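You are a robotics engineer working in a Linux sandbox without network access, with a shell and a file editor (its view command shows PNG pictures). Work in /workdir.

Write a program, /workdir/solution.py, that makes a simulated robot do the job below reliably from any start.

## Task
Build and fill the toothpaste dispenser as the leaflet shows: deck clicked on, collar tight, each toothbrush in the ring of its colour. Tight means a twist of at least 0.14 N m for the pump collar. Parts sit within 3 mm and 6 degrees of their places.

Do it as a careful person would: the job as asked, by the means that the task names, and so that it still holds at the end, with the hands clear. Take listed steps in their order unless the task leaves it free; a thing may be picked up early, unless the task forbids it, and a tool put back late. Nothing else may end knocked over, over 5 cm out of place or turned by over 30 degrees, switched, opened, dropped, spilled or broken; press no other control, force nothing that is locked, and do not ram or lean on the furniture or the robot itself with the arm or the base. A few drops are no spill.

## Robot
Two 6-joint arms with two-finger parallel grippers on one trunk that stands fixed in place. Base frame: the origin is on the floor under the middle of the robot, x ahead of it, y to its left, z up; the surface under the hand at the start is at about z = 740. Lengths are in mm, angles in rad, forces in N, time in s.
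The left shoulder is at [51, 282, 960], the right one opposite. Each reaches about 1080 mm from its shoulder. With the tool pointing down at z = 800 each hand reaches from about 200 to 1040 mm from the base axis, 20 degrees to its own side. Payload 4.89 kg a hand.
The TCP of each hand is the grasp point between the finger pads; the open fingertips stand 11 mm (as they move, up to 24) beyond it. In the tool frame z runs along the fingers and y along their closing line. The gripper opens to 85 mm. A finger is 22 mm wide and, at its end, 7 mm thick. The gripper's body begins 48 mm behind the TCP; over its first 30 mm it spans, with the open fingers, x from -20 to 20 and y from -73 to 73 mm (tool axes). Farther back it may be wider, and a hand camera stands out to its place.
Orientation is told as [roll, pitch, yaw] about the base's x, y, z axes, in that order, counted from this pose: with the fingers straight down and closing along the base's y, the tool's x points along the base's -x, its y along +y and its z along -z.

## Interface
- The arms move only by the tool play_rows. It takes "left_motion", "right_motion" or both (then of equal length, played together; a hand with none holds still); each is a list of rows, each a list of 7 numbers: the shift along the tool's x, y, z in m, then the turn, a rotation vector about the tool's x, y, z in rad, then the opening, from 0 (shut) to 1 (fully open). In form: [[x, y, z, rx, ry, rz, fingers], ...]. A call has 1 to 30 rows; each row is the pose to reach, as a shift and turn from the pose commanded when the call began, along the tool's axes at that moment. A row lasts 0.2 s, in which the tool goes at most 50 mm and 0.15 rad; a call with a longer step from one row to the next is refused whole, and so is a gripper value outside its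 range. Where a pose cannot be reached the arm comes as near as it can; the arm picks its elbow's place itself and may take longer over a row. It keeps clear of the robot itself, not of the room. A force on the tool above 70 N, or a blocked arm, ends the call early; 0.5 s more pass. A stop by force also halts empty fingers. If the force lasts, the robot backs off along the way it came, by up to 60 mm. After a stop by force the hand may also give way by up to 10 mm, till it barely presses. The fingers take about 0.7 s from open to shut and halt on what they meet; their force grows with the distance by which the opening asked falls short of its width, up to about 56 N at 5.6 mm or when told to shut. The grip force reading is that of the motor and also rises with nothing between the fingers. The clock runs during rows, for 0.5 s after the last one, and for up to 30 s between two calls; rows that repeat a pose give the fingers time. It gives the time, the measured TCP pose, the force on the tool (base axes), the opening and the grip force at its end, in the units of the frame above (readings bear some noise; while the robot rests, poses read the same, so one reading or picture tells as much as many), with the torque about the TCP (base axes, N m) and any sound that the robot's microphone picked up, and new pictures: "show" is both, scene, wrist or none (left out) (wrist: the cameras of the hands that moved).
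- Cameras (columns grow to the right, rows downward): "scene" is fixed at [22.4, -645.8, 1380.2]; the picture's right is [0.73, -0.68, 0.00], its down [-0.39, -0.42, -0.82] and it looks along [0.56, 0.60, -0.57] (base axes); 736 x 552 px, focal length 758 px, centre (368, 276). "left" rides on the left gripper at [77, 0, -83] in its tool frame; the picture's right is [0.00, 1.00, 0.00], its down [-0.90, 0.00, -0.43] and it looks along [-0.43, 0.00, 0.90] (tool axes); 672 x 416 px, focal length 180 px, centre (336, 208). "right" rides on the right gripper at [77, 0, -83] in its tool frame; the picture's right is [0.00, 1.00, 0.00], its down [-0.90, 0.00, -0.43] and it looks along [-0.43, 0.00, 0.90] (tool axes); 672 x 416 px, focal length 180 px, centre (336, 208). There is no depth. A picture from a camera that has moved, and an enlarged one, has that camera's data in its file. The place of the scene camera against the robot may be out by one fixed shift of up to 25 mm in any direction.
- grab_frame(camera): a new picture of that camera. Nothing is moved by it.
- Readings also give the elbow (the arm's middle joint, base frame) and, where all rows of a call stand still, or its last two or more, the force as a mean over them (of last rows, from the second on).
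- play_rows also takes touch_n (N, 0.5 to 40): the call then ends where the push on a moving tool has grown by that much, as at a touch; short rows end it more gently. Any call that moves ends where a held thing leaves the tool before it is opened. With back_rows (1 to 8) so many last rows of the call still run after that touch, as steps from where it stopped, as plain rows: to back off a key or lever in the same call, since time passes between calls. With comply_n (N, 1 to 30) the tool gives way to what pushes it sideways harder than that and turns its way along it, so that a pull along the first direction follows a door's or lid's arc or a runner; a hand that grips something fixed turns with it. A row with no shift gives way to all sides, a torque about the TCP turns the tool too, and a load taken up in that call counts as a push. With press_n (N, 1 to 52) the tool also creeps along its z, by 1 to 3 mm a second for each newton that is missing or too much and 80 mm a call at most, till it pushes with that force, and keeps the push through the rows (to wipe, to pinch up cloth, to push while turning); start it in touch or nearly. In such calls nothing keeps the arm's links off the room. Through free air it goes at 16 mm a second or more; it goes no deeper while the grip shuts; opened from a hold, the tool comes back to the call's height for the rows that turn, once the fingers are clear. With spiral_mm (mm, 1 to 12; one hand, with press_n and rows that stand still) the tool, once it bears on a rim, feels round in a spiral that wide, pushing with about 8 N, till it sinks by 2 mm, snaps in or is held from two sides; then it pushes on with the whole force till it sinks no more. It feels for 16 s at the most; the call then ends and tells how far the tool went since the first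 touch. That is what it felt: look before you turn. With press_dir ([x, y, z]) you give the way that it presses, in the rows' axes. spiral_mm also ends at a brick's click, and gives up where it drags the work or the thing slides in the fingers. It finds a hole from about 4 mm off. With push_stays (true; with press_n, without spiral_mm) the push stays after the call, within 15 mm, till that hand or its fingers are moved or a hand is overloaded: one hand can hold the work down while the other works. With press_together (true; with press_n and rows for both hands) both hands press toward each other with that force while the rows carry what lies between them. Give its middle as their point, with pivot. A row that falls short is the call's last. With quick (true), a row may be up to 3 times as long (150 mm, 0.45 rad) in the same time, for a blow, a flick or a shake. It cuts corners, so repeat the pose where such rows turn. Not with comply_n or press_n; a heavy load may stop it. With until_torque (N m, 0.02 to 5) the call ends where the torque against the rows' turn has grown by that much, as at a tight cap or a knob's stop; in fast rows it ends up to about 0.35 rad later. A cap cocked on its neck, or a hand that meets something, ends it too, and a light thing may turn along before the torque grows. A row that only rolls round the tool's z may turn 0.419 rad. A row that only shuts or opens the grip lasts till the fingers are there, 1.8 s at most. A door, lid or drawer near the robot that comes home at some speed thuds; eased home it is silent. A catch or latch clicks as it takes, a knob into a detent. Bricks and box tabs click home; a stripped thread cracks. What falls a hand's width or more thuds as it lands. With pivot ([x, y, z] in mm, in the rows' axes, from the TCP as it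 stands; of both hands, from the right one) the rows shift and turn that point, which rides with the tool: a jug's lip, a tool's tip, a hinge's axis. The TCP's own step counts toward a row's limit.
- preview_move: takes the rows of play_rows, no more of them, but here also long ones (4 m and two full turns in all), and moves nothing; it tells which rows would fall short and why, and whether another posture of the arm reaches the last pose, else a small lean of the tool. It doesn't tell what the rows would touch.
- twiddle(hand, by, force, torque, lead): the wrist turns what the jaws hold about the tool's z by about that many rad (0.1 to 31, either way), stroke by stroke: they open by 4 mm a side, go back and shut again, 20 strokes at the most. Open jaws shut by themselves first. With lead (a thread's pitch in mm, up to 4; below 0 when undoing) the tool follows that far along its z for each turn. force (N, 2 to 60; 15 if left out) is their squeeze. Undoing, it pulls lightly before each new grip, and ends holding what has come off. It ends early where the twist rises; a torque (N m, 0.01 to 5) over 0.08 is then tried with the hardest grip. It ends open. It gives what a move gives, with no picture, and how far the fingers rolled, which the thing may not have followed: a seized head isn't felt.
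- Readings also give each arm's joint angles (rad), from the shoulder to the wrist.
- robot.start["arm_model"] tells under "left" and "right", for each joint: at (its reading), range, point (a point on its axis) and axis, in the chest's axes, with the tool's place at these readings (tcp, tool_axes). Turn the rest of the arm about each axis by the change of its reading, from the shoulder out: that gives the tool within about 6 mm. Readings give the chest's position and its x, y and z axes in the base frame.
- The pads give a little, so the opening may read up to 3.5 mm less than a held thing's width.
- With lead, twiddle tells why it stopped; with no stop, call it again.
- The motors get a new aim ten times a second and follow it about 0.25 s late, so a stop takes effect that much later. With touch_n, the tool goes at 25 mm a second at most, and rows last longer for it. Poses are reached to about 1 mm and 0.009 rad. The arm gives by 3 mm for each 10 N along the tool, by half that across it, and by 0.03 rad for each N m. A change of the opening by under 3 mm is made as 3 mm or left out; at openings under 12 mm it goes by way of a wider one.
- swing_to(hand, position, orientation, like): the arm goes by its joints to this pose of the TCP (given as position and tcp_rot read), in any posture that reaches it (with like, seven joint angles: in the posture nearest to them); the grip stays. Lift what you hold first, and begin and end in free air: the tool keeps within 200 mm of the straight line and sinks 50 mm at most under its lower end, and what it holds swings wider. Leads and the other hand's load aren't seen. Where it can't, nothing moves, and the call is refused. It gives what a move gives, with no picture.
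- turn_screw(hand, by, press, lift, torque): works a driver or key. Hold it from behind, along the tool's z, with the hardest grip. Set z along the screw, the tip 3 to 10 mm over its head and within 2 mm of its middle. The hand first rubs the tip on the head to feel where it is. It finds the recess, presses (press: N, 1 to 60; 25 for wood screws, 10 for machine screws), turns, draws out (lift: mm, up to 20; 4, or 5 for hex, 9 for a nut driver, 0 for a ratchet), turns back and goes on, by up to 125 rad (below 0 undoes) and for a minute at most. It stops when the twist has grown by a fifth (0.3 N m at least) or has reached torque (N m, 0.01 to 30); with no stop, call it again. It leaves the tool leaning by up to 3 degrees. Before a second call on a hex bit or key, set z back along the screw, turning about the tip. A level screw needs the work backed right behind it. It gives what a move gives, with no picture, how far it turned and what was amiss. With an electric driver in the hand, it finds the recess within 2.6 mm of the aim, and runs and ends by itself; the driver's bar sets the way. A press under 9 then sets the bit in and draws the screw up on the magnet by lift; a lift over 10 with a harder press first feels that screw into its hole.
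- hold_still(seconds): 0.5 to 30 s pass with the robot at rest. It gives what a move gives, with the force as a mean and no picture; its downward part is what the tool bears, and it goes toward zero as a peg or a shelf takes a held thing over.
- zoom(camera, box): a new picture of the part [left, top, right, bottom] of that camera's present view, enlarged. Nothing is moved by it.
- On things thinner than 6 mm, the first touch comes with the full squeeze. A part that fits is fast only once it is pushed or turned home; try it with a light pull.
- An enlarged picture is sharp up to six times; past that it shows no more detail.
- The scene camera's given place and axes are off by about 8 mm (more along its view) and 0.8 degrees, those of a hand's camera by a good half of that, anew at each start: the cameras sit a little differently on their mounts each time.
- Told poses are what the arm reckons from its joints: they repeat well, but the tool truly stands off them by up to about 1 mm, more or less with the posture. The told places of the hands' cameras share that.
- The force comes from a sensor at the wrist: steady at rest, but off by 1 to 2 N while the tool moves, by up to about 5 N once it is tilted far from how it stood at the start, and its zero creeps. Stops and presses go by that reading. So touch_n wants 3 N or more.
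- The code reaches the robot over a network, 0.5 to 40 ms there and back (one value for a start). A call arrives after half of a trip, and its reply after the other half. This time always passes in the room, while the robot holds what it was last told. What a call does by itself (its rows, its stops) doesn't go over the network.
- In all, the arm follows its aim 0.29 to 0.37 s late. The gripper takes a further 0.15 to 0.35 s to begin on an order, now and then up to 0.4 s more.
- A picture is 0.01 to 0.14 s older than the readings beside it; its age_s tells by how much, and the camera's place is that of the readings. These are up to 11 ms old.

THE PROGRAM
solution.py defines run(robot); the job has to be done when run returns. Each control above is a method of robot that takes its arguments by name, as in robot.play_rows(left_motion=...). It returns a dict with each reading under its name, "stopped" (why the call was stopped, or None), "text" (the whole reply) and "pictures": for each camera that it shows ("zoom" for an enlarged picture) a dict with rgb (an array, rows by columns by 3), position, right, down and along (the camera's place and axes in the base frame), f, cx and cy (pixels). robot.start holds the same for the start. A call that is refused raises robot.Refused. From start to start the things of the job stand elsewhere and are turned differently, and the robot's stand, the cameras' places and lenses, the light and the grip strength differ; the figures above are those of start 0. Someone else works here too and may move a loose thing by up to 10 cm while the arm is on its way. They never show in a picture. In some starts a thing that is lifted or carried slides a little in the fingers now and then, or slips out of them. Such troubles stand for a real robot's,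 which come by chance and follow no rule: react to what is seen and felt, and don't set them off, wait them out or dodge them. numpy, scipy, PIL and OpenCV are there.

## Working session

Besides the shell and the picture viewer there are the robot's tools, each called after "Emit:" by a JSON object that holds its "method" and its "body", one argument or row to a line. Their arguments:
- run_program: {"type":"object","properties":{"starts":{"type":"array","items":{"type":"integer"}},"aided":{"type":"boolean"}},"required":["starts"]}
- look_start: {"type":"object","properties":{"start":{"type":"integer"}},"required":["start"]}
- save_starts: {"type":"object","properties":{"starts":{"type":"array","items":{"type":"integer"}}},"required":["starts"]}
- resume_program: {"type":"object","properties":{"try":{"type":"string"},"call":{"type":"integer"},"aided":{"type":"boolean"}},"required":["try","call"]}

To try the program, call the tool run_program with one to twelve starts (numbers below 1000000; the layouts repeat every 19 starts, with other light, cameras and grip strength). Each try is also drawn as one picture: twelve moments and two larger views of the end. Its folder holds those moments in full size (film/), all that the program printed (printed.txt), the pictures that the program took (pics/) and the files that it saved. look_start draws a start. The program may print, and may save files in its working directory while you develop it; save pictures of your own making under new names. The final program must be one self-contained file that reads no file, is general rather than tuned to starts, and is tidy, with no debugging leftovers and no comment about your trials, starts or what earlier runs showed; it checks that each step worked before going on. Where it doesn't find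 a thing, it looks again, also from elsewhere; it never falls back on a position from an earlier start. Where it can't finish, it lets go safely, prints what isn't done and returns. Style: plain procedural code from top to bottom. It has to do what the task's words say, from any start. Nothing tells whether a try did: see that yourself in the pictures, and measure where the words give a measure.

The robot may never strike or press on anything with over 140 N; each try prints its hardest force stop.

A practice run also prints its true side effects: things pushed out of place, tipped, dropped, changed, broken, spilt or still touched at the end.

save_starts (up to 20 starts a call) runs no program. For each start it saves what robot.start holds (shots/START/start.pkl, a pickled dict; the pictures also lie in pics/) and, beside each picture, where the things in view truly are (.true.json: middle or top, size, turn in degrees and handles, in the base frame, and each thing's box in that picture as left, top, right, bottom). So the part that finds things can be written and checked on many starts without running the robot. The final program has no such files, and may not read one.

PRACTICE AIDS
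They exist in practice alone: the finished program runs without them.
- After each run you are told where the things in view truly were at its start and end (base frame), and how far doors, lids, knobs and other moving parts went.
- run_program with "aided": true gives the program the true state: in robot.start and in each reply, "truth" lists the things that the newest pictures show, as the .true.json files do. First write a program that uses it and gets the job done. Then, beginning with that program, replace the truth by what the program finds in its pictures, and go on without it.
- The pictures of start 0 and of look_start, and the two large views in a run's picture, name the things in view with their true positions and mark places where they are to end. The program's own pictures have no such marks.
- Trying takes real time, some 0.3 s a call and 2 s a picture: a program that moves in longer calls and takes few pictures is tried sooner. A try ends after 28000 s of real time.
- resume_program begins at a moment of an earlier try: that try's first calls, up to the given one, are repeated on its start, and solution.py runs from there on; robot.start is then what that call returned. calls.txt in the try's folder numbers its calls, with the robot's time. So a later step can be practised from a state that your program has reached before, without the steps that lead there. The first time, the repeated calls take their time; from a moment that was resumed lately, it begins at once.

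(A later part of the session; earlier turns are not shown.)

```bash
cd /workdir; cat src/70_look.py; cat tmp/sum.sh tmp/lg.sh tmp/lt.sh tmp/ev.sh
```

```text
# ---------------------------------------------------------------- looking at things

def zoom(job, hand, box):
    picture = job["robot"].zoom(camera=hand, box=[int(value) for value in box])["pictures"]["zoom"]
    tool = camera_pose(picture) @ inverse(job["lens"][hand]["place"])
    gripper = gripper_model(round(job["reading"][hand + "_gripper_width"]))
    for holder in HANDS:
        if job["held"][holder]:
            name, grip = job["held"][holder]
            job["poses"][name] = tool_pose(job, holder) @ grip
    keep_picture(job, hand, picture, tool)  # DEBUG
    return view_of(picture, job["mount"][hand], job["grey"].get(hand), [(gripper, tool)])


def view_from(job, hand, tool):
    lens = job["lens"][hand]
    return mounted({**lens, "told": tool @ lens["place"]}, job["mount"][hand])


def look(job, hand, points):
    """An enlarged view of the points from where the hand stands."""
    lens = job["lens"][hand]
    pixels = project(view_from(job, hand, tool_pose(job, hand)), points)
    low, high = np.clip([pixels.min(0) - 10, pixels.max(0) + 10], 0, lens["size"])
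    half = np.maximum(high - low, lens["size"] / 6) / 2
    middle = np.clip((low + high) / 2, half, lens["size"] - half)
    return zoom(job, hand, [*(middle - half), *(middle + half)])


def look_at(job, hand, name):
    """An enlarged view of as much of a thing as the gripper does not hide."""
    tool, dots = tool_pose(job, hand), apply(job["poses"][name], MODELS[name]["dots"])
    gripper = gripper_model(round(job["reading"][hand + "_gripper_width"]))
    shown = ~hidden(view_from(job, hand, tool)["eye"], dots, [(gripper, tool)])
    return look(job, hand, dots[shown] if shown.sum() > 30 else dots)


def others(job, *names):
    return [(MODELS[other], pose) for other, pose in job["poses"].items() if other not in names]


def middle_of(job, name):
    return apply(job["poses"][name], MODELS[name]["middle"])


def set_pose(job, name, pose):
    """Notes where a thing is. What is built into the dispenser moves with the case and the deck."""
    if name in ("case", "deck") and name in job["built"]:
        motion = ground_plan(pose) @ inverse(ground_plan(job["poses"][name]))
        job["poses"].update({other: motion @ job["poses"][other] for other in job["built"]})
    job["poses"][name] = shift(z=max(TABLE - apply(pose, MODELS[name]["extremes"])[:, 2].min(), 0)) @ pose
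    job["lost"].discard(name)


def measure(job, hand, name, *slacks):
    """Corrects the pose of a thing from a new picture, within the least slack that will do. Tells whether it was seen."""
    view, models = look_at(job, hand, name), DENTED_TUBES if name == "tube" else [MODELS[name]]
    fits = [max((fit(model, job["poses"][name], [view], others(job, name), slack) for model in models), key=lambda result: result[1])
            for slack in slacks]
    pose, found = fits[-1] if fits[-1][1] > (1.4 if slacks[0] is PLACED else 1.15) * fits[0][1] else fits[0]
    show_fit(job, name, view, pose, [f[1] for f in fits])  # DEBUG
    if found < SEEN:
        job["lost"].add(name)
        return False
    set_pose(job, name, pose)
    return True


def measure_grip(job, hand):
    """Corrects how the held part sits in the fingers. Tells whether it is still there."""
    name, grip = job["held"][hand]
    tool = tool_pose(job, hand)
    job["poses"][name] = tool @ grip
    view = look_at(job, hand, name)
    model = tube_model(job["reading"][hand + "_gripper_width"] / 35.5) if name == "tube" else MODELS[name]

    def fitted(pose, slack, tries):
        return fit(model, pose, [view], others(job, name), slack, tool @ shift(z=15), tries)

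    steady = fitted(tool @ grip, GRIPPED, 4)
    slides = [fitted(shift(z=-slide) @ tool @ grip, SLID, 4) for slide in range(0, 12, 2)]
    slid = fitted(max(slides, key=lambda result: result[1])[0], SLID, 10)
    pose, found = slid if slid[1] > 1.15 * steady[1] else steady
    show_fit(job, name, view, pose, (steady[1], slid[1]))  # DEBUG
    if found > SEEN:
        job["poses"][name], job["held"][hand] = pose, (name, inverse(tool) @ pose)
    return found > SEEN


def calibrate(job, hand):
    """Finds how a hand's camera sits on its mount by looking at the deck from several sides."""
    middle, views = apply(job["poses"]["deck"], (-15, 10, DECK_TOP)), []
    for yaw, lean, distance, aside in ((-90, 0, 240, 0), (-45, 0, 330, 0), (0, 0, 290, -160), (0, -25, 230, 0), (0, 10, 260, 0),
                                       (0, 0, 290, 160), (45, 0, 330, 0), (90, 0, 230, 0), (135, 0, 250, 0)):
        tool = shift(*middle) @ turn("z", SIDE[hand] * yaw) @ turn("y", lean) @ DOWN @ shift(-55, aside, 84 - distance)
        if joints(hand, tool) is not None and travel(job, hand, tool):
            views.append(look(job, hand, apply(job["poses"]["deck"], MODELS["deck"]["corners"] * 1.1)))
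    solved = solve_mount(views)
    note(job, "calibrated", hand, len(views), solved and (six(solved[0]), six(solved[1])))  # DEBUG
    if solved:
        job["mount"][hand], job["poses"]["deck"] = solved
        plate = apply(solved[1], MODELS["deck"]["dots"])
        greys = np.concatenate([sample(view["rgb"], project(mounted(view, solved[0]), plate)[None])[0] for view in views])
        job["grey"][hand] = np.median(greys / (greys[:, 1:2] + 1e-6), axis=0)
    return solved is not None


def overview(job, hand, x, y):
    """A wide view from high above a place, or from as near to it as the hand gets. Gives a list of one or none."""
    tool = raised(hand, shift(x, y, LOOKOUT) @ DOWN, LOOKOUT)
    return [zoom(job, hand, job["lens"][hand]["size"][[0, 1, 0, 1]] * (1 / 6, 0, 5 / 6, 2 / 3))] if travel(job, hand, tool) else []


def find_deck(job):
    """Looks over the table until the coloured rings of the deck are seen."""
    for (x, y), hand in itertools.product(((520, 40), (680, 100), (520, 300), (720, 350)), HANDS):
        for view in overview(job, hand, x, SIDE[hand] * y):
            if (rings := ring_centres(view)) is not None:
                job["poses"]["deck"] = deck_pose(rings)
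                return True
    return False


def survey(job, spots):
    """Wide views from above each of the (hand, x, y) spots."""
    return [view for hand, x, y in spots if not job["held"][hand] for view in overview(job, hand, x, y)]


def all_over(job, aside=0.0):
    x, y = job["hub"] + aside
    return [(hand, x + ahead, y + SIDE[hand] * out) for hand in HANDS[::-1]
            for ahead, out in ((60, 110), (290, 110), (290, 370), (60, 370))]


def home_poses(job, name):
    block, homes = HOMES.get(name, (None, []))
    return [job["poses"][block] @ pose for pose in homes if block in job["poses"]]


def best_match(job, name, views, attitudes):
    """Where wide views best show a thing, in its block or in one of the attitudes, and how well (0 to 1)."""
    if not views:
        return None, 0.0
    moving = [name]
    if name in ("case", "deck") and name in job["built"]:
        attitudes, moving = [shift(z=job["poses"][name][2, 3])], job["built"]
    pose, support = detect(MODELS[name], home_poses(job, name), attitudes, views, others(job, *moving), job["table"])
    note(job, "identify", name, round(support, 2), pose is not None and six(pose))  # DEBUG
    return facing(name, pose, views) if support else pose, support


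def take_stock(job, *asides):
    """Finds the table and all that is loose on it, and looks from further aside while anything is in doubt."""
    supports, views = {name: 0.1 for name in SEARCH_ORDER if name not in job["built"]}, []
    for aside in asides:
        if doubtful := [name for name in supports if supports[name] < 0.22]:
            views += survey(job, all_over(job, aside))
            job["table"] = table_limits(views)
            for name in doubtful:
                pose, support = best_match(job, name, views, ATTITUDES[name])
                support *= 2 if name in HOMES else 1
                if support > supports[name]:
                    supports[name] = support
                    set_pose(job, name, pose)


def viewpoints(job, spot, lean):
    """Hands and tool poses for a look at a spot from all round."""
    maps, found = height_maps(job, *job["lost"]), []
    for yaw in range(0, 360, 45):
        tool = shift(*spot) @ turn("z", yaw) @ turn("y", -lean) @ DOWN @ shift(-20, 0, -170)
        cost, hand = min((stance_cost(maps, hand, tool, (OPEN,)) + 2 * parked(job, hand), hand) for hand in HANDS if not job["held"][hand])
        if cost < np.inf:
            found.append((hand, tool))
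    return found


def search_near(job, name, spot):
    """Looks closely from several sides for a part that may lie in any way near a spot. Tells whether it was found."""
    maps, spot = height_maps(job, *job["lost"]), np.r_[spot[:2], TABLE + 70]
    region = lathe([(130, TABLE), (100, TABLE + 100)], *spot[:2]).reshape(-1, 3)
    stands = max((viewpoints(job, spot, lean) for lean in (8, 25)), key=lambda found: min(len(found), 3))
    stands = sorted(stands[::1 + (len(stands) > 5)], key=lambda stand: parked(job, stand[0]))
    views = [look(job, hand, region) for hand, tool in stands if travel(job, hand, tool)]
    if len(views) < 2:
        return False
    pose, found = locate(name, spot, views, others(job, *job["lost"]), maps)
    show_search(job, name, views, spot, pose, found)  # DEBUG
    if found > 0.22:
        set_pose(job, name, nearest([pose, pose @ turn("z", 180)], job["poses"][name]) if name == "paddle" else pose)
    return found > 0.22


def find_again(job, name):
    """Looks for a thing around where it was, then all over the table. Tells whether it was found."""
    x, y, _ = spot = middle_of(job, name)
    hand = min(HANDS, key=lambda hand: (job["held"][hand] is not None, -SIDE[hand] * y))
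    around = [(hand, x + ahead, y + aside) for ahead, aside in ((40, -90), (220, 0), (40, 90))]
    whole = name in ("case", "deck") and name in job["built"]
    for spots in (around, all_over(job), all_over(job, 90)):
        pose, support = best_match(job, name, survey(job, spots), ATTITUDES[name] + FALLEN[name])
        if support > (0.1 if whole else 0.3) and any(pose[2, :3] @ usual[2, :3] > 0.99 for usual in ATTITUDES[name]):
            set_pose(job, name, pose)
            return True
        places = [apply(pose, MODELS[name]["middle"])] if support > 0.05 else []
        if spots is around:
            places.insert(int(support > 0.2), spot)
        if not whole and any(search_near(job, name, place) for place in places):
            return True
    return False


def find_lost(job):
    return all(find_again(job, name) for name in sorted(job["lost"]))
#!/bin/bash
# tmp/sum.sh PREFIX
for d in /workdir/runs/$1*; do echo "== $(basename $d): $(tail -1 $d/log.txt | cut -c1-13) stock: $(awk '/checkpoint pump/{exit} /identify/{n++; for(i=4;i<=7;i++) if($i~/^0\.[0-9]*$/){ if($i<0.2) s=s" "$4":"$i; break}} END{print n, s}' $d/log.txt)"
awk '/checkpoint pump/{f=1} f' $d/log.txt | grep "identify\|search\|no twist\|thud\|left the tool\|crack\|limit" | sed 's/  */ /g; s/ c[0-9]*\]/]/; s/\([0-9][0-9]\)\.[0-9]*/\1/g' | cut -c1-100 | head -${2:-8}
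awk '/placed/{n=NF; if($(n-1)>2.6||$n>4) print}' $d/log.txt | cut -c1-80
python - <<P
import re,collections
L=open('$d/log.txt').read().split('\n')
c=collections.Counter(re.search(r'insert (.*?) \[',l).group(1) for l in L if ' insert ' in l);t=collections.Counter(re.search(r'transfer (.*?) (left|right)',l).group(1) for l in L if '=== transfer' in l)
print('  ins',{k:v for k,v in c.items() if v>(3 if k=='drawer' else 1)+2*t[k]},'snap' if any('snap' in l for l in L) else 'NO SNAP',[l.split()[-3:] for l in L if 'final twist' in l])
P
done
#!/bin/bash
# tmp/lg.sh RUN FROM [N]
sed -n "/checkpoint $2/,\$p" /workdir/runs/$1/log.txt | sed 's/np.float64//g; s/  */ /g; s/stopped in row/row/; s/ (left hand)//; s/ (right hand)//; s/ c[0-9]*\]/]/; s/\([0-9]\.[0-9][0-9]\)[0-9]*/\1/g' | cut -c1-300 | head -${3:-60}
#!/bin/bash
# tmp/lt.sh RUN T0 T1
awk -v a=$2 -v b=$3 '{x=$1; gsub(/[^0-9]/,"",x)} x+0>=a && x+0<=b' /workdir/runs/$1/log.txt | sed 's/np.float64//g; s/  */ /g; s/ c[0-9]*\]/]/; s/\[ /[/g; s/stopped in row/row/; s/ (left hand)//; s/ (right hand)//; s/\([0-9]\.[0-9][0-9]\)[0-9]*/\1/g' | cut -c1-${4:-200}
#!/bin/bash
# tmp/ev.sh RUN FROMTIME N
grep -E '!!!|search#|identify|=== ' /workdir/runs/$1/log.txt | awk -v t=$2 '{x=$1; gsub(/[^0-9]/,"",x)} x+0>=t' | sed 's/np.float64//g; s/  */ /g; s/ c[0-9]*\]/]/; s/\[ /[/g; s/\([0-9][0-9]\)\.[0-9]*/\1/g; s/=== transfer \(.*\) \(left\|right\) \([0-9.]*\) .*\] /T \1 \2 \3 /' | cut -c1-110 | head -${3:-50}
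```

```bash
cd /workdir; dev/build.sh final; cp solution.py tmp/final_v1.py; cat src/50_arm.py src/65_search.py; grep -n "PLACED\|LOOSE\|SEEN =" src/30_edges.py src/40_camera.py
```

```text
2015 solution.py

# ---------------------------------------------------------------- the arms and their grippers

UPPER_ARM, FOREARM, WRIST_ASIDE, WRIST_LINK, HAND_LENGTH = 425.0, 392.0, 134.0, 100.0, 242.0
OPEN = 85.0
BOWL = np.unique(lathe([(0, -65), (32, -56), (56, -32), (65, 0)], corners=10).reshape(-1, 3), axis=0)


def shoulder(hand):
    return np.array([60.0, 420.0 * SIDE[hand], 960.0])


def joints(hand, tool):
    """The six joint angles for a tool pose, elbow up, or None if it is out of reach."""
    side, pointing = SIDE[hand], tool[:3, 2]
    wrist = tool[:3, 3] - HAND_LENGTH * pointing - shoulder(hand)
    if wrist[0] < 150 or np.hypot(*wrist[:2]) < 220 or pointing[2] > -0.45:
        return None
    bearing = np.arctan2(wrist[1], wrist[0]) + side * np.arcsin(WRIST_ASIDE / np.hypot(*wrist[:2]))
    outward, aside = turn("z", np.degrees(bearing))[:3, :2].T
    link = unit(np.cross(pointing, aside))
    end = wrist - WRIST_LINK * link
    out, up = end @ outward, end[2]
    stretch = (out ** 2 + up ** 2 - UPPER_ARM ** 2 - FOREARM ** 2) / (2 * UPPER_ARM * FOREARM)
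    roll = side * np.arctan2(np.cross(link, tool[:3, 0]) @ pointing, -link @ tool[:3, 0])
    if stretch > 0.97 or abs(roll) > 3.02:
        return None
    elbow = np.arccos(stretch)
    lift = np.arctan2(out, up) - np.arctan2(FOREARM * np.sin(elbow), UPPER_ARM + FOREARM * stretch)
    return np.array([bearing, lift, elbow, np.arctan2(link @ outward, link[2]), np.arccos(-side * pointing @ aside), roll])


def posture(hand, angles):
    """The tool pose for the joint angles, and the arm's line from the elbow to the wrist."""
    side = SIDE[hand]
    bearing, lift, elbow, pitch, swing, roll = angles
    outward, aside = turn("z", np.degrees(bearing))[:3, :2].T
    upper, fore, link = (outward * np.sin(a) + UP * np.cos(a) for a in (lift, lift + elbow, pitch))
    pointing = -side * np.cos(swing) * aside + np.sin(swing) * np.cross(aside, link)
    across = np.cross(pointing, link) * np.sin(side * roll) - link * np.cos(roll)
    chain = shoulder(hand) + np.cumsum([UPPER_ARM * upper, FOREARM * fore, -side * WRIST_ASIDE * aside,
                                        WRIST_LINK * link], axis=0)
    tool = shift(*(chain[-1] + HAND_LENGTH * pointing))
    tool[:3, :3] = np.c_[across, np.cross(pointing, across), pointing]
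    return tool, chain


def fingertip(opening):
    """How far the fingertips stand beyond the TCP."""
    return np.sqrt(57.15 ** 2 - (opening / 2 - 5.5) ** 2) - 32.5


def gripper_boxes(opening):
    half, tip = opening / 2, fingertip(opening)
    finger = [(11, half, half + 7, tip - 38, tip), (11, half + 7, half + 14, tip - 38, tip - 6),
              (16, half, half + 15, tip - 60, tip - 36), (16, half + 15, half + 32, tip - 60, tip - 43),
              (20, 8, 55 + 18 * opening / OPEN, -90, tip - 60)]
    body = [(-20, 20, -42, 42, -98, -48), (-40, 40, -40, 40, -200, -96), (-54, -30, -17, 17, -122, -78),
            (40, 66, -14, 14, -142, -110), (64, 100, -16, 16, -120, -80)]
    return [(-x, x, *sorted((side * y0, side * y1)), z0, z1) for x, y0, y1, z0, z1 in finger for side in (-1, 1)] + body


@functools.cache
def gripper_model(opening):
    """What a wrist camera sees of its own gripper, a little enlarged."""
    return mesh([("black", box(*np.add(limits, [-1.5, 1.5, -0.7, 0.7, 0, 1.5]))) for limits in gripper_boxes(opening)[:11]])


@functools.cache
def gripper_dots(opening):
    dots = []
    for limits in np.reshape(gripper_boxes(opening), (-1, 3, 2)):
        spacing = 4 if limits[2, 1] > -30 else 9
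        lines = [np.linspace(low, high, int((high - low) / spacing) + 2) for low, high in limits]
        grid = np.stack(np.meshgrid(*lines), axis=-1).reshape(-1, 3)
        dots.append(grid[np.isclose(grid[:, :, None], limits).any((1, 2))])
    return np.concatenate(dots)


def arm_dots(hand, angles):
    """Dots on the underside of the forearm and the wrist."""
    chain = posture(hand, angles)[1]
    middles = np.concatenate([np.linspace(a, b, 8) for a, b in itertools.pairwise(chain)])
    return (middles[:, None] + BOWL).reshape(-1, 3)


def tool_pose(job, hand):
    pose = shift(*job["reading"][hand + "_position"])
    pose[:3, :3] = Rotation.from_euler("xyz", job["reading"][hand + "_tcp_rot"]).as_matrix()
    return pose @ DOWN


def line(start, end, pace=40.0):
    """Poses along the straight way between two poses, at most pace apart."""
    step = np.r_[end[:3, 3] - start[:3, 3], rotation_vector(end @ inverse(start))]
    count = int(max(np.linalg.norm(step[:3]) / pace, np.linalg.norm(step[3:]) / 0.13)) + 1
    return [nudged(start, step * k / count, start[:3, 3]) for k in range(1, count + 1)]


def lag(job, hand):
    return np.linalg.norm((tool_pose(job, hand) - job["aim"][hand])[:3, 3])


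def play(job, hand, poses, **options):
    """Sends a hand through the poses, one a row. Tells whether it came to the end."""
    for first in range(0, len(poses), 22):
        batch = poses[first:first + 22]
        steps = [inverse(job["aim"][hand]) @ pose for pose in batch]
        rows = [np.r_[step[:3, 3] / 1000, rotation_vector(step), job["opening"][hand] / OPEN].tolist() for step in steps]
        job["reading"], job["aim"][hand] = job["robot"].play_rows(**{hand + "_motion": rows}, **options), batch[-1]
        heard(job, hand)  # DEBUG
        job["clicked"] |= any(sound in job["reading"]["text"] for sound in ("snap", "click"))
        if job["reading"]["stopped"]:
            job["aim"][hand] = tool_pose(job, hand)
            return False
    if lag(job, hand) > 2 and "press_n" not in options:
        job["reading"] = job["robot"].hold_still(seconds=0.8)
    if (short := lag(job, hand)) > 2:
        note(job, "   lag", hand, (tool_pose(job, hand) - job["aim"][hand])[:3, 3])  # DEBUG
        job["aim"][hand] = tool_pose(job, hand)
    return short < 12


def move(job, hand, goal, pace=40.0, **options):
    return play(job, hand, line(job["aim"][hand], goal, pace) + [goal], **options)


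def rise(job, hand, height, pace=20.0):
    return move(job, hand, shift(z=height) @ job["aim"][hand], pace)


def set_fingers(job, hand, opening):
    """Opens or shuts the fingers. Gives the opening that they then read."""
    job["opening"][hand] = float(np.clip(opening, 0, OPEN))
    play(job, hand, [job["aim"][hand]] * 3)
    return job["reading"][hand + "_gripper_width"]


def settle(job, hand, goal, spot, tolerance=0.25):
    """Goes to a pose and trims it until a spot that rides with the tool is where it should be."""
    move(job, hand, goal, 10)
    for extra in (0, 0, 0.05, 0.1, 0.15):
        tool = tool_pose(job, hand)
        miss = np.r_[apply(goal, spot) - apply(tool, spot), rotation_vector(goal @ inverse(tool))]
        if np.abs(miss * (1, 1, 1, 40, 40, 80)).max() < tolerance + extra or np.linalg.norm(miss) > 4:
            return
        play(job, hand, [nudged(job["aim"][hand], 0.7 * miss, apply(tool, spot))] * 2)
# ---------------------------------------------------------------- finding a part that has fallen

COURSES = 12
QUARTER_TURNS = Rotation.create_group("O")


@functools.cache
def aspects(name):
    """Directions from which a part may be seen and, for each, short pieces of its outline and the outline's length."""
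    model, pieces, lengths = MODELS[name], [], []
    slopes = np.arccos(np.linspace(-1, 1, 500))
    cameras = Rotation.from_euler("yz", np.c_[slopes, 2.4 * np.arange(500)]).as_matrix()
    for axes in cameras:
        view = {"eye": model["middle"] - 270 * axes[:, 2], "axes": axes, "f": 270, "centre": 250,
                "rgb": np.empty((500, 500)), "bodies": []}
        numbers, shares = contour(model, np.eye(4), view, [], 1.5)
        points = edge_points(model, numbers, shares) - model["middle"]
        along = unit(model["edges"][numbers, 1] - model["edges"][numbers, 0])
        chosen = np.linspace(0, len(numbers) - 1, 50).astype(int)
        pieces.append(np.r_[points[chosen], (points + along)[chosen]])
        lengths.append(len(numbers))
    return cameras[:, :, 2], np.array(pieces), np.array(lengths) / np.mean(lengths)


def skyline(view, maps):
    """For each pixel the height at which its ray meets the table or a known thing."""
    pixels, levels = np.argwhere(view["labels"] >= 0)[:, ::-1], np.full(view["labels"].shape, TABLE - 1)
    feet, tops = onto_plane(view, pixels, TABLE), onto_plane(view, pixels, TABLE + 1)
    for height in range(2, 150, 2):
        cells = map_cells(feet + height * (tops - feet))
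        levels.flat[maps[cells[:, 1], cells[:, 0], 0] > TABLE + height] = TABLE + height
    return np.where(view["labels"] == COVERED, np.inf, levels)


def clue_distances(view, colours, known):
    """How far each pixel is from an edge of each course that no known thing explains, and from each of the colours."""
    edges = cv2.Canny(view["rgb"].astype(np.uint8), 25, 50, L2gradient=True)
    for model, pose in known:
        for pixel in project(view, apply(pose, edge_points(model, *contour(model, pose, view, known, 2)))):
            cv2.circle(edges, np.rint(pixel).astype(int), 2, 0, -1)
    slopes = cv2.Sobel(view["rgb"], -1, 1, 0) + 1j * cv2.Sobel(view["rgb"], -1, 0, 1)
    doubled = np.angle(-(slopes ** 2).sum(2))
    masks = [(edges > 0) & (np.cos(doubled - 2 * np.pi * k / COURSES) > 0.8) for k in range(COURSES)]
    masks += [likeness(colour)[view["labels"]] > 0 for colour in colours]
    return np.dstack([cv2.distanceTransform((~mask).astype(np.uint8), cv2.DIST_L2, 3).clip(0, 999) for mask in masks])


def clue_scores(name, places, rotations, views, spread):
    """How well edges and colours lie within about spread mm of where they would, with the part's middle at each place."""
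    model, (directions, pieces, lengths) = MODELS[name], aspects(name)
    colours = COURSES + np.unique(model["dot_colours"], return_inverse=True)[1][:40]
    edges, hits, seen = np.zeros((3, len(places)))
    for view in views:
        rays = places - view["eye"]
        aspect = ((rays[:, None] @ rotations)[:, 0] @ directions.T).argmax(1)
        points = np.concatenate([pieces[aspect], np.tile(model["dots"][:40] - model["middle"], (len(places), 1, 1))], axis=1)
        points = points @ rotations.transpose(0, 2, 1) + places[:, None]
        starts, ends, dots = np.split(project(view, points), (50, 100), axis=1)
        courses = np.rint(np.arctan2(*(ends - starts).T[::-1]).T * COURSES / np.pi).astype(int) % COURSES
        pixels = np.concatenate([starts, dots], axis=1)
        columns, rows = np.moveaxis(np.rint(pixels * in_picture(view, pixels)[..., None]).astype(int), -1, 0)
        shown = in_picture(view, pixels) & (points[:, 50:, 2] > view["skyline"][rows, columns] - 2)
        gaps = view["clues"][rows, columns, np.c_[courses, np.tile(colours, (len(places), 1))]]
        near = 1 / (1 + (gaps * (rays @ view["axes"][:, 2:]) / view["f"] / spread) ** 2)
        edges += lengths[aspect] * (shown * (near - 0.3))[:, :50].mean(1)
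        hits += (shown * near)[:, 50:].sum(1)
        seen += shown[:, 50:].sum(1)
    return (edges / len(views) + 0.1) * (hits / (seen + 2)) ** 2


def scattered(model, maps, spot, random, count=2000):
    """Places of its middle and rotations with which a thing lies on whatever is near a spot."""
    places = spot + random.normal(size=(count, 3)) * 50
    tilts = random.normal(size=(count, 3)) * (0.4, 0.4, 0) * random.integers(2, size=(count, 1))
    rotations = (Rotation.from_rotvec(tilts) * Rotation.from_rotvec(np.outer(random.uniform(0, 2 * np.pi, count), UP))
                 * QUARTER_TURNS[random.integers(24, size=count)]).as_matrix()
    points = (np.r_[model["extremes"], model["dots"][:60]] - model["middle"]) @ rotations.transpose(0, 2, 1)
    cells = map_cells(points * random.uniform(0.5, 1, (count, 1, 1)) + places[:, None])
    places[:, 2] = (maps[cells[..., 1], cells[..., 0], 0] - points[..., 2]).max(1)
    return places, rotations


def varied(model, places, rotations, spread, random, count=70):
    """Each place and rotation, along with some that are a little off it, rolled or turned over."""
    scales = np.tile(np.linspace(0, spread, count), len(places))[:, None]
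    lots = np.where(scales > 0, random.random(scales.shape), 1)
    own = Rotation.from_rotvec((lots < 0.15) * QUARTER_TURNS[random.integers(24, size=len(lots))].as_rotvec()
                               + (abs(lots - 0.5) < 0.1) * random.normal(size=scales.shape) * UP)
    tilts = Rotation.from_rotvec(random.normal(size=(len(scales), 3)) * scales * 2.5 / np.ptp(model["corners"], axis=0).max())
    return (np.repeat(places, count, axis=0) + random.normal(size=(len(scales), 3)) * scales,
            tilts.as_matrix() @ np.repeat(rotations, count, axis=0) @ own.as_matrix())


def rough_pose(name, spot, views, known, maps):
    """The best supported pose of a part that lies in any way near a spot, narrowed down from many guesses."""
    model, random = MODELS[name], np.random.default_rng(0)
    views = [{**view, "skyline": skyline(view, maps), "clues": clue_distances(view, np.unique(model["dot_colours"]), known)}
             for view in views]
    batches = [scattered(model, maps, spot, random) for _ in range(20)]
    for spread in np.geomspace(7, 0.8, 24):
        scores = np.concatenate([clue_scores(name, *batch, views, spread) for batch in batches])
        places, rotations = map(np.concatenate, zip(*batches))
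        order = np.argsort(-scores / (1 + np.square((places - spot)[:, :2] / 200).sum(1)))
        niches = np.rint(np.c_[places / 12, rotations[:, :, 2]][order] + random.random(6))
        best = order[np.sort(np.unique(niches, axis=0, return_index=True)[1])[:int(24 * spread)]]
        batches = [varied(model, places[some], rotations[some], spread, random) for some in np.array_split(best, len(best) // 30 + 1)]
    pose = shift(*places[best[0]])
    pose[:3, :3] = rotations[best[0]]
    return pose @ shift(*-model["middle"])


def simplest(name, pose):
    """Of the poses in which a part looks the same, the one that is upright or has its back up."""
    if name in ("collar", "soap", "paddle") and pose[2, 2] < 0:
        pose = pose @ shift(*(2 * MODELS[name]["middle"])) @ DOWN
    turns = range(360) if name in ROUND else [heading(twin) for twin in SEATS[name]["poses"]]
    return max((pose @ turn("z", angle) for angle in turns), key=lambda twin: twin[2, 1])


def laid_like(model, pose, attitude):
    """The pose with the tilt and the height of an attitude."""
    middle = apply(pose, model["middle"])
    tilt = Rotation.align_vectors([UP], [pose[:3, :3] @ attitude[2, :3]])[0].as_rotvec()
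    return nudged(pose, np.r_[(apply(attitude, model["middle"]) - middle) * UP, tilt], middle)


def locate(name, spot, views, known, maps):
    """The pose of a part near a spot, flat on the table if that fits about as well, and the share of its outline found."""
    model = MODELS[name]
    pose, found = fit(model, rough_pose(name, spot, views, known, maps), views, known, LOOSE, tries=4)
    pose = simplest(name, facing(name, pose, views))
    laid = [laid_like(model, pose, attitude) for attitude in ATTITUDES[name] + FALLEN[name]]
    fits = [fit(model, option, views, known, STANDING, tries=4) for option in laid if max(offset(name, option, pose)) < 12]
    return max([(pose, 0.85 * found), *fits], key=lambda result: result[1])


src/30_edges.py:5:LOOSE = (5, 5, 5, 0.08, 0.08, 0.1)
src/30_edges.py:7:PLACED = (1.2, 1.2, 0.6, 0.012, 0.012, 0.035)
src/30_edges.py:10:SEEN = 0.17
```

```bash
cd /workdir; for s in 13 14 81; do echo == $s; grep -E "placed .*(brush|tube)|pinch|transfer .*(tube|(red|yellow|green|blue) brush)|!!!" runs/029_start$s/log.txt | sed 's/np.float64//g; s/  */ /g; s/ c[0-9]*\]/]/; s/\([0-9]\.[0-9]\)[0-9]*/\1/g' | cut -c1-120 | tail -42; done
```

```text
== 13
[294s] placed brush rest 0.4 0.2
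[734s] !!! DROP collar [ 768.5 -106.0 851.4]
[1105s] !!! DROP soap holder [ 806.1 -113.0 963.7]
[1274s] !!! DROP soap [763.9 -53.7 967.0]
[1415s] pinch 52.5 0.1 [-0.6 -0.2 0.8]
[1436s] pinch 38.3 0.0 [-0.5 0.7 0.8]
[1558s] !!! DROP second beaker [760.1 -29.4 961.4]
[2145s] === transfer tube left 5.5 57 [ 0. 11.5 61.5 180. 45. 90. ] pump
[2177s] !!! DROP tube [775.2 -38.7 996.3]
[2210s] === transfer tube right 16.3 19 [ 4.6 17.4 15.8 180. 75. 75. ] None
[2262s] === transfer tube right 16.3 19 [ 4.6 17.4 15.8 180. 75. 75. ] None
[2340s] === transfer tube right 16.3 19 [ 4.6 17.4 15.8 180. 75. 75. ] None
[2383s] !!! GAVE UP tube
[2383s] === transfer red brush right 4.3 36 [ -0. -4.5 184.6 180. 0. 180. ] deck
[2415s] !!! DROP red brush [ 740.7 -191.8 1048.9 ]
[2457s] === transfer yellow brush right 11.3 36 [-21.6 -0.6 190.0 180. -45. -10. ] None
[2533s] === transfer blue brush right 10.3 36 [ 20.6 3.0 190.0 -180. -45. -160. ] None
[2925s] === transfer blue brush right 3.0 34 [ -0. -0. 184.6 -180. 0. -90. ] None
[2935s] === transfer blue brush right 3.0 34 [ -0. -0. 184.6 -180. 0. -90. ] None
[2980s] === transfer blue brush right 3.0 34 [ -0. -0. 184.6 -180. 0. -90. ] None
[3022s] === transfer blue brush right 3.0 34 [ -0. -0. 184.6 -180. 0. -90. ] None
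[3065s] === transfer blue brush right 3.0 34 [ -0. -0. 184.6 -180. 0. -90. ] None
[3106s] === transfer blue brush right 3.0 34 [ -0. -0. 184.6 -180. 0. -90. ] None
[3148s] === transfer blue brush right 3.0 34 [ -0. -0. 184.6 -180. 0. -90. ] None
[3186s] === transfer blue brush right 3.0 34 [ -0. -0. 184.6 -180. 0. -90. ] None
[3223s] === transfer blue brush right 3.0 34 [ -0. -0. 184.6 -180. 0. -90. ] None
[3266s] === transfer blue brush right 3.0 34 [ -0. -0. 184.6 -180. 0. -90. ] None
[3318s] === transfer blue brush right 3.0 34 [ -0. -0. 184.6 -180. 0. -90. ] None
[3354s] !!! GAVE UP red brush
[3354s] === transfer yellow brush right 12.7 36 [-21.6 -0.6 190.0 180. -45. -10. ] deck
[3418s] pinch 12.5 2.0 [-0.6 1.1 1.9]
[3423s] placed yellow brush 0.3 0.1
[3423s] === transfer green brush right 4.3 36 [ -0. -4.5 184.6 180. 0. 180. ] deck
[3450s] !!! DROP green brush [ 740.4 -153.3 1048.2]
[3493s] === transfer green brush right 13.3 28 [ -0. -25.2 157.5 180. 60. -90. ] None
[3564s] === transfer green brush right 14.8 28 [ -0. -25.2 157.5 180. -60. 90. ] None
[3638s] === transfer green brush right 19.1 28 [ -0. -25.2 157.5 180. 60. -90. ] None
[3706s] === transfer green brush right 20.4 36 [-21.6 -0.6 190.0 180. 45. 170. ] deck
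[3781s] pinch 12.5 1.3 [-0.5 1. 2.4]
[3787s] placed green brush 0.3 0.0
[3787s] === transfer blue brush right 1.5 34 [ -0. -0. 184.6 -180. 0. -90. ] deck
[3837s] placed blue brush 0.2 0.1
== 14
[253s] placed brush rest 0.6 0.2
[545s] !!! DROP collar [ 675.7 -147.2 849.4]
[834s] !!! DROP soap holder [ 684.2 -170. 968.1]
[1003s] !!! DROP soap [682.6 -81.5 967.3]
[1107s] pinch 52.5 0.1 [1. 1.2 0. ]
[1127s] pinch 38.4 0.0 [ 1.4 1.4 -0.1]
[1203s] !!! DROP second beaker [671.3 -55.5 965.2]
[1316s] === transfer tube left 8.5 55 [ 0. 16.5 40. 90. -90. 0. ] None
[1328s] === transfer tube left 8.1 57 [ 0. 15.8 45.7 -0. -75. 90. ] None
[1378s] === transfer tube left 5.4 57 [ 0. 11.5 61.5 180. 45. 90. ] pump
[1410s] !!! DROP tube [739.7 -39.5 989.3]
[1440s] === transfer tube right 11.0 46 [-5.0 18.9 40. 75. 90. 0. ] None
[1485s] === transfer tube right 5.5 57 [ 0. 11.5 61.5 180. 45. 90. ] pump
[1546s] pinch 1.9 52.6 [ 1. 1.2 -0.4]
[1551s] placed tube 0.3 0.4
[1551s] === transfer red brush right 1.1 25 [ -0. -0. 184.6 180. 0. 90. ] deck
[1584s] !!! DROP red brush [ 626.3 -176.7 1048.4]
[1627s] === transfer red brush right 9.9 28 [-20.3 5.4 143. 15. 90. 0. ] None
[1710s] === transfer red brush right 14.4 28 [-20.3 5.4 143. 15. 90. 0. ] None
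[1794s] === transfer red brush right 18.9 28 [-20.3 5.4 143. 15. 90. 0. ] None
[1878s] === transfer red brush right 23.4 28 [-20.3 5.4 143. 15. 90. 0. ] None
[1963s] === transfer red brush right 27.9 28 [-20.3 5.4 143. 15. 90. 0. ] None
[2048s] === transfer yellow brush left 12.7 27 [-20.6 3.0 190.0 180. 45. 160. ] None
[2146s] === transfer yellow brush right 7.8 34 [ -0. -0. 184.6 -180. 0. -90. ] None
[2228s] === transfer yellow brush left 5.3 34 [ 0. 5.7 183.3 180. 25. 90. ] None
[2306s] === transfer blue brush left 15.6 36 [-21.6 -0.6 190.0 180. -45. -10. ] None
[2380s] === transfer yellow brush left 5.3 34 [ 0. 5.7 183.3 180. 25. 90. ] None
[2448s] === transfer yellow brush left 5.3 34 [ 0. 5.7 183.3 180. 25. 90. ] None
[2514s] === transfer yellow brush left 5.4 34 [ 0. 5.7 183.3 180. 25. 90. ] None
[2580s] === transfer yellow brush left 5.3 34 [ 0. 5.7 183.3 180. 25. 90. ] None
[2644s] !!! GAVE UP red brush
[2644s] === transfer yellow brush right 0.1 34 [ -0. -0. 184.6 180. 0. 90. ] deck
[2704s] placed yellow brush 0.1 0.8
[2704s] === transfer green brush right 1.5 34 [ -0. -0. 184.6 180. 0. 90. ] deck
[2736s] !!! DROP green brush [ 618.5 -106.6 1068.2]
[2781s] === transfer green brush left 12.8 36 [ 20.6 3.0 190.0 180. 45. 20. ] deck
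[2863s] pinch 12.0 0.5 [ 0.1 0.1 -0.9]
[2869s] placed green brush 0.8 0.7
[2869s] === transfer blue brush right 14.0 36 [-21.6 -0.6 190.0 180. 45. 170. ] deck
[3237s] === transfer blue brush right 17.3 36 [-21.6 -0.6 190.0 180. -45. -10. ] deck
[3301s] pinch 12.5 0.6 [ 1.8 1.5 -0.7]
[3306s] placed blue brush 0.4 0.1
== 81
[252s] placed brush rest 0.3 0.2
[921s] !!! DROP collar [578.9 116.0 850.8]
[1250s] !!! DROP soap holder [566.3 -11.5 865.1]
[1436s] pinch 52.4 0.0 [-0.2 -0.2 -0.2]
[1454s] pinch 38.3 0.0 [-0.1 -0.1 -0.2]
[1522s] !!! DROP second beaker [528.2 -80.6 958.7]
[1621s] === transfer tube left 8.9 55 [ -4.2 16.0 40. 105. -90. 0. ] None
[1677s] === transfer tube left 5.5 57 [ 0. 13.4 59.3 180. 55. 90. ] pump
[1707s] !!! DROP tube [564.4 88.0 992.5 ]
[1753s] === transfer tube left 2.6 57 [ 0. 9.3 63.4 -180. -35. -90. ] pump
[1822s] === transfer tube right 3.3 57 [ 0. 9.3 63.4 -180. -35. -90. ] pump
[1915s] === transfer tube left 4.5 57 [ -0. -9.3 63.4 -180. 35. -90. ] pump
[1977s] pinch 1.9 14.0 [-0.2 0. 0.8]
[1982s] placed tube 0.6 0.6
[1982s] === transfer red brush right 0.4 34 [ -0. -0. 184.6 -180. 0. -90. ] deck
[2012s] !!! DROP red brush [638.5 84.3 929.3]
[2075s] === transfer red brush left 12.6 36 [-20.6 3.0 190.0 180. -45. -20. ] deck
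[2157s] pinch 12.4 0.0 [-0.1 0.9 0.2]
[2163s] placed red brush 2.4 3.8
[2163s] === transfer yellow brush right 1.6 34 [ -0. -0. 184.6 -180. 0. -90. ] deck
[2217s] placed yellow brush 0.5 0.9
[2217s] === transfer green brush right 1.3 34 [ -0. -0. 184.6 -180. 0. -90. ] deck
[2243s] !!! DROP green brush [646.3 9.0 928.5]
[2302s] === transfer green brush left 12.6 36 [ 20.6 -12.0 190.0 180. -45. 160. ] deck
[2357s] === transfer green brush left 6.3 34 [ 0. 8.4 181.7 -180. -38. -90. ] deck
[2424s] === transfer green brush left 7.8 34 [ 0. 8.4 181.7 180. 38. 90. ] deck
[2493s] placed green brush 0.8 0.2
[2493s] === transfer blue brush right 1.3 34 [ -0. -0. 184.6 -180. 0. -90. ] deck
[2548s] placed blue brush 0.6 0.5
[2548s] placed tube 0.8 3.6
[2548s] placed red brush 0.9 0.3
[2548s] placed yellow brush 0.8 0.1
[2548s] placed green brush 0.8 0.5
[2548s] placed blue brush 0.6 0.5
```

```bash
cd /workdir; for d in runs/02[5-9]_*; do grep -E "=== transfer (red|yellow|green|blue) brush|gripped (red|yellow|green|blue) brush" $d/log.txt | sed 's/np.float64//g; s/  */ /g; s/ c[0-9]*\]/]/; s/\([0-9]\.[0-9]\)[0-9]*/\1/g' | awk '/transfer/{t=$0} /gripped/{ if (t ~ /190\.0|-4\.5/) {sub(/.*\[/,"",t); print t, $5,$6}}'; done | sort | uniq | head -50
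```

```text
 -0. -4.5 184.6 180. 0. 180. ] deck 13.9 44.4
 -0. -4.5 184.6 180. 0. 180. ] deck 13.9 45.8
 -0. -4.5 184.6 180. 0. 180. ] deck 14.0 44.5
 0. 22.0 190.0 -180. -45. -90. ] None 11.9 44.2
 2.8 -4.5 184.3 180. -12. 180. ] deck 14.1 50.9
 2.8 -4.5 184.3 180. -12. 180. ] deck 14.1 52.4
 2.8 -4.5 184.3 180. -12. 180. ] deck 14.1 52.8
 2.8 -4.5 184.3 180. -12. 180. ] deck 14.1 53.1
 2.8 -4.5 184.3 180. -12. 180. ] deck 14.1 53.3
 2.8 -4.5 184.3 180. 12. 0. ] deck 17.6 52.7
 20.6 3.0 190.0 -180. -45. -160. ] None 13.9 45.8
 20.6 3.0 190.0 180. 45. 20. ] deck 14.1 59.2
 5.7 -4.5 183.3 180. 25. 0. ] deck 14.0 49.8
-20.6 3.0 190.0 180. -45. -20. ] deck 14.0 50.8
-20.6 3.0 190.0 180. 45. 160. ] None 14.1 57.7
-21.6 -0.6 190.0 180. -45. -10. ] None 14.1 58.7
-21.6 -0.6 190.0 180. -45. -10. ] None 14.5 46.0
-21.6 -0.6 190.0 180. -45. -10. ] deck 14.4 57.8
-21.6 -0.6 190.0 180. -45. -10. ] deck 14.5 45.7
-21.6 -0.6 190.0 180. 45. 170. ] deck 14.1 59.0
-21.6 -0.6 190.0 180. 45. 170. ] deck 14.4 58.6
-21.6 -0.6 190.0 180. 45. 170. ] deck 14.4 58.7
-21.6 -0.6 190.0 180. 45. 170. ] deck 14.5 45.6
-22.0 -4.5 190.0 180. -45. 0. ] deck 14.0 56.9
```

```bash
cd /workdir; tmp/lt.sh 029_start14 1584 1795 190
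```

```text
[1584s] !!! DROP red brush [626.38 -176.71 1048.45]
[1586s] > heard: thud
[1587s] TRAVEL FAILED right False [617.52 -171.81 1010.98 179.95 -0.48 -175.66]
[1601s] identify red brush 0.26 [649.61 -215.34 746.05 87.93 75.99 92.27]
[1627s] search#207 4 red brush 0.45 spot [742.54 -210.84] middle [743.25 -210.77 746.26] [87.93 75.99 92.55]
[1627s] === transfer red brush right 9.9 28 [-20.38 5.46 143. 15. 90. 0. ] None
[1661s] fit#208 red brush [0.39 0.46] d [-0.43 -0.2 -1.74] [0.04 -2.46 0.16]
[1667s] fit#209 red brush [0.3 0.36] d [1.02 0.26 -2.6 ] [0.07 2.51 -0.13]
[1670s] gripped red brush 0.0 47.4 [1.3 1.3 -0.4]
[1685s] identify red brush 0.3 [649.56 -215.32 746.05 87.93 75.99 92.22]
[1710s] search#216 4 red brush 0.45 spot [742.48 -210.89] middle [743.27 -210.85 746.26] [87.93 75.99 92.58]
[1710s] === transfer red brush right 14.4 28 [-20.38 5.46 143. 15. 90. 0. ] None
[1745s] fit#217 red brush [0.36 0.48] d [-0.31 0.23 -1.87] [-2. -2.56 0.1 ]
[1752s] fit#218 red brush [0.32 0.36] d [0.55 0.51 0. ] [0. -0. 0.02]
[1754s] gripped red brush 0.0 47.3 [1.1 1.4 -0.6]
[1769s] identify red brush 0.3 [649.73 -215.38 746.05 87.93 75.99 92.32]
[1794s] search#225 4 red brush 0.44 spot [742.65 -210.78] middle [743.1 -210.79 746.26] [87.93 75.99 92.59]
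[1794s] === transfer red brush right 18.9 28 [-20.38 5.46 143. 15. 90. 0. ] None
```

```bash
cd /workdir; tmp/lg.sh 029_start72 collar 70 | cut -c1-170
```

```text
[561s] ## checkpoint collar t 561.1
[561s] === transfer collar left 1.3 60 [ 0. -0. 26.03 180. 0. -30. ] pump
[569s] fit#85 collar [0.45 0.51] d [-0.58 0.96 0. ] [ 0. 0. -0.13]
[576s] fit#86 collar [0.36 0.47] d [ 0.71 -0.51 -0.76] [-0.61 -1.1 -0.43]
[579s] gripped collar 38.1 52.6 [ 0.6 -0.2 1.8]
[582s] fit#87 collar [0.27 0.39] d [ 0.54 -0.01 -1.51] [-0.27 0.02 0.23]
[586s] !!! DROP collar [753.87 84.23 850.63]
[588s] > heard: thud
[589s] TRAVEL FAILED left False [736.55 27.44 870.02 179.75 -1.23 155.89]
[602s] identify collar 0.4 [755.56 89.04 740. 0. 0. -89.57]
[602s] === transfer collar left 4.9 60 [ -4.17 0. 31.59 180. 12. 180. ] pump
[609s] fit#91 collar [0.35 0.37] d [0.23 0.22 0. ] [ 0. 0. -0.44]
[616s] fit#92 collar [0.24 0.34] d [ 0.14 -1.31 -0.65] [-1.1 -0.32 -0.63]
[618s] gripped collar 37.2 52.0 [-1.1 0.2 2.1]
[622s] fit#93 collar [0.19 0.39] d [ 0.05 0.48 -0.56] [ 1.6 -0.13 -0.22]
[628s] fit#94 deck [0.46] d [-0.13 0.22 0. ] [ 0. 0. -0.02]
[628s] fit#95 pump [0.38] d [ 0.12 -0.26 0.02] [0.02 0.02 0.01]
[628s] fit#96 collar [0.33 0.31] d [ 0.06 0.56 -0.04] [-0.06 0.08 0.09]
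[628s] insert collar [-0. 0.] left 34.81 off [-0.29 -0.31 34.81]
[634s] fit#97 deck [0.44] d [-0.01 -0.06 0. ] [0. 0. 0.02]
[634s] fit#98 pump [0.3] d [ 0.25 -0.05 0.03] [-0.01 -0.01 0. ]
[634s] fit#99 collar [0.37 0.35] d [ 0.08 -0.29 0.23] [-0.18 0.06 0.12]
[634s] insert collar [ 0. -0.] left 4.91 off [-0.22 -0.33 4.91]
[675s] stroke 230 [ 0.42 -0.37 5.61] [-0.1 0.5 5.6]
[677s] lag left [ 0.04 -0.04 -2.3 ]
[710s] stroke 230 [ 0.32 -0.97 4.21] [-1.6 -0.4 5.7]
[712s] lag left [-0.31 0.37 -2.73]
[727s] > row 3: the torque grew by the amount asked
[808s] no twist [ 0. 0. -0.01 0. -0.01 0.01 0. 0. -0. 0. -0.01 0. 0. 0. 0. 0.01 -0. 0.01 0.01 0.01]
[808s] stroke 230 [-0.08 -1.27 5.11] [ 0.4 -0.1 0.8]
[824s] > row 20: the torque grew by the amount asked
[904s] no twist [ 0. -0. 0.01 0. 0.01 0.01 0.01 0. 0.01 0. 0.01 0. 0. -0. 0. -0. 0.01 0. 0. -0. ]
[904s] stroke 230 [ 0.42 -1.27 5.41] [ 0.3 -0.1 -0.4]
[915s] > row 4: the torque grew by the amount asked
[996s] no twist [ 0. 0.01 0.01 -0. 0. 0.01 0.01 0.01 -0. 0.02 0.01 0.01 0.01 0.02 0.02 0.01 0.02 0.01 0.01 0. ]
[996s] stroke 230 [ 0.32 -1.17 5.11] [0.3 0.5 0. ]
[1010s] > row 17: the torque grew by the amount asked
[1091s] no twist [-0.01 0. 0. 0.01 0.01 0. -0. -0.01 0. 0.01 0. -0. 0. -0.01 0. -0. -0. -0.01 0. -0.02]
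[1091s] stroke 230 [ 1.02 -1.17 5.21] [-0.7 -0.8 0.3]
[1103s] > row 5: the torque grew by the amount asked
[1184s] no twist [-0.01 -0.01 -0.01 -0.01 -0.01 -0. 0.01 -0. -0.01 0. -0. -0.01 -0. -0. -0. -0.01 -0.01 -0. -0. -0.01]
[1184s] stroke 230 [ 1.02 -1.37 5.11] [-0.2 -0.9 0.5]
[1196s] > row 9: the torque grew by the amount asked
[1276s] no twist [-0. -0. 0. 0.01 -0. 0. -0.01 -0.01 0. 0. 0. -0. -0. -0. 0.01 -0. -0.01 0. -0. 0. ]
[1276s] stroke 230 [ 1.42 -1.57 4.91] [-0.7 0.4 0.6]
[1284s] fit#100 deck [0.62] d [ 0.61 -0.73 0. ] [ 0. 0. -0.24]
[1284s] fit#101 pump [0.54] d [0.14 0.19 0.01] [-0.01 0.03 0. ]
[1284s] fit#102 collar [0.53] d [ 0.89 -0.07 -4.79] [0.52 0.45 1.01]
[1317s] stroke 230 [ 0.32 -0.97 0.1 ] [ 0.9 -1.5 6.1]
[1319s] lag left [ 0.17 0.99 -2.59]
[1353s] stroke 230 [ 1.02 -0.37 -0.1 ] [0.8 0.5 4.9]
[1388s] stroke 230 [ 0.92 -0.77 0.2 ] [-0.4 -1.9 6.2]
[1390s] lag left [-0.3 0.39 -2.78]
[1421s] stroke 230 [ 0.62 -0.57 0.2 ] [ 1.4 -1.6 4.1]
[1423s] lag left [-0.3 0.17 -2.11]
[1438s] > row 4: the torque grew by the amount asked
[1518s] no twist [-0. 0.01 0.01 0. 0. -0.01 0. 0. -0. 0. 0. 0. -0. -0.01 0. -0. -0.01 0. 0.01 0. ]
[1518s] stroke 230 [ 0.42 -0.77 -0.1 ] [0.1 0.2 1. ]
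[1528s] > row 4: the torque grew by the amount asked
[1609s] no twist [ 0. 0.01 0.01 0. 0. -0.01 -0. 0.01 0.01 0. 0.01 0. -0.01 0. 0.01 -0. 0.01 0.01 0.01 0. ]
[1609s] stroke 230 [ 0.82 -1.27 -0.1 ] [ 0.5 -0.2 0.6]
[1635s] stroke 230 [ 1.52 -0.87 -0.1 ] [-0.1 1. 6. ]
[1638s] lag left [-0.56 0.11 -2.4 ]
[1671s] stroke 230 [ 1.12 -1.07 -0.8 ] [-0.3 0. 4.5]
[1684s] fit#103 deck [0.62] d [ 0.67 -0.57 0. ] [ 0. 0. -0.29]
[1684s] fit#104 pump [0.46] d [-0.12 -0.45 -0.01] [ 0.04 -0.01 0. ]
[1684s] fit#105 collar [0.48] d [-0.96 -0.31 -0.36] [ 0.38 -0.08 0.8 ]
[1711s] stroke 230 [-0.02 -0.28 0.01] [ 0.7 -1. 6.1]
[1713s] lag left [ 0.41 0.64 -2.26]
[1744s] stroke 230 [-0.02 -0.38 -1.19] [ 0.9 -1.3 5.7]
```

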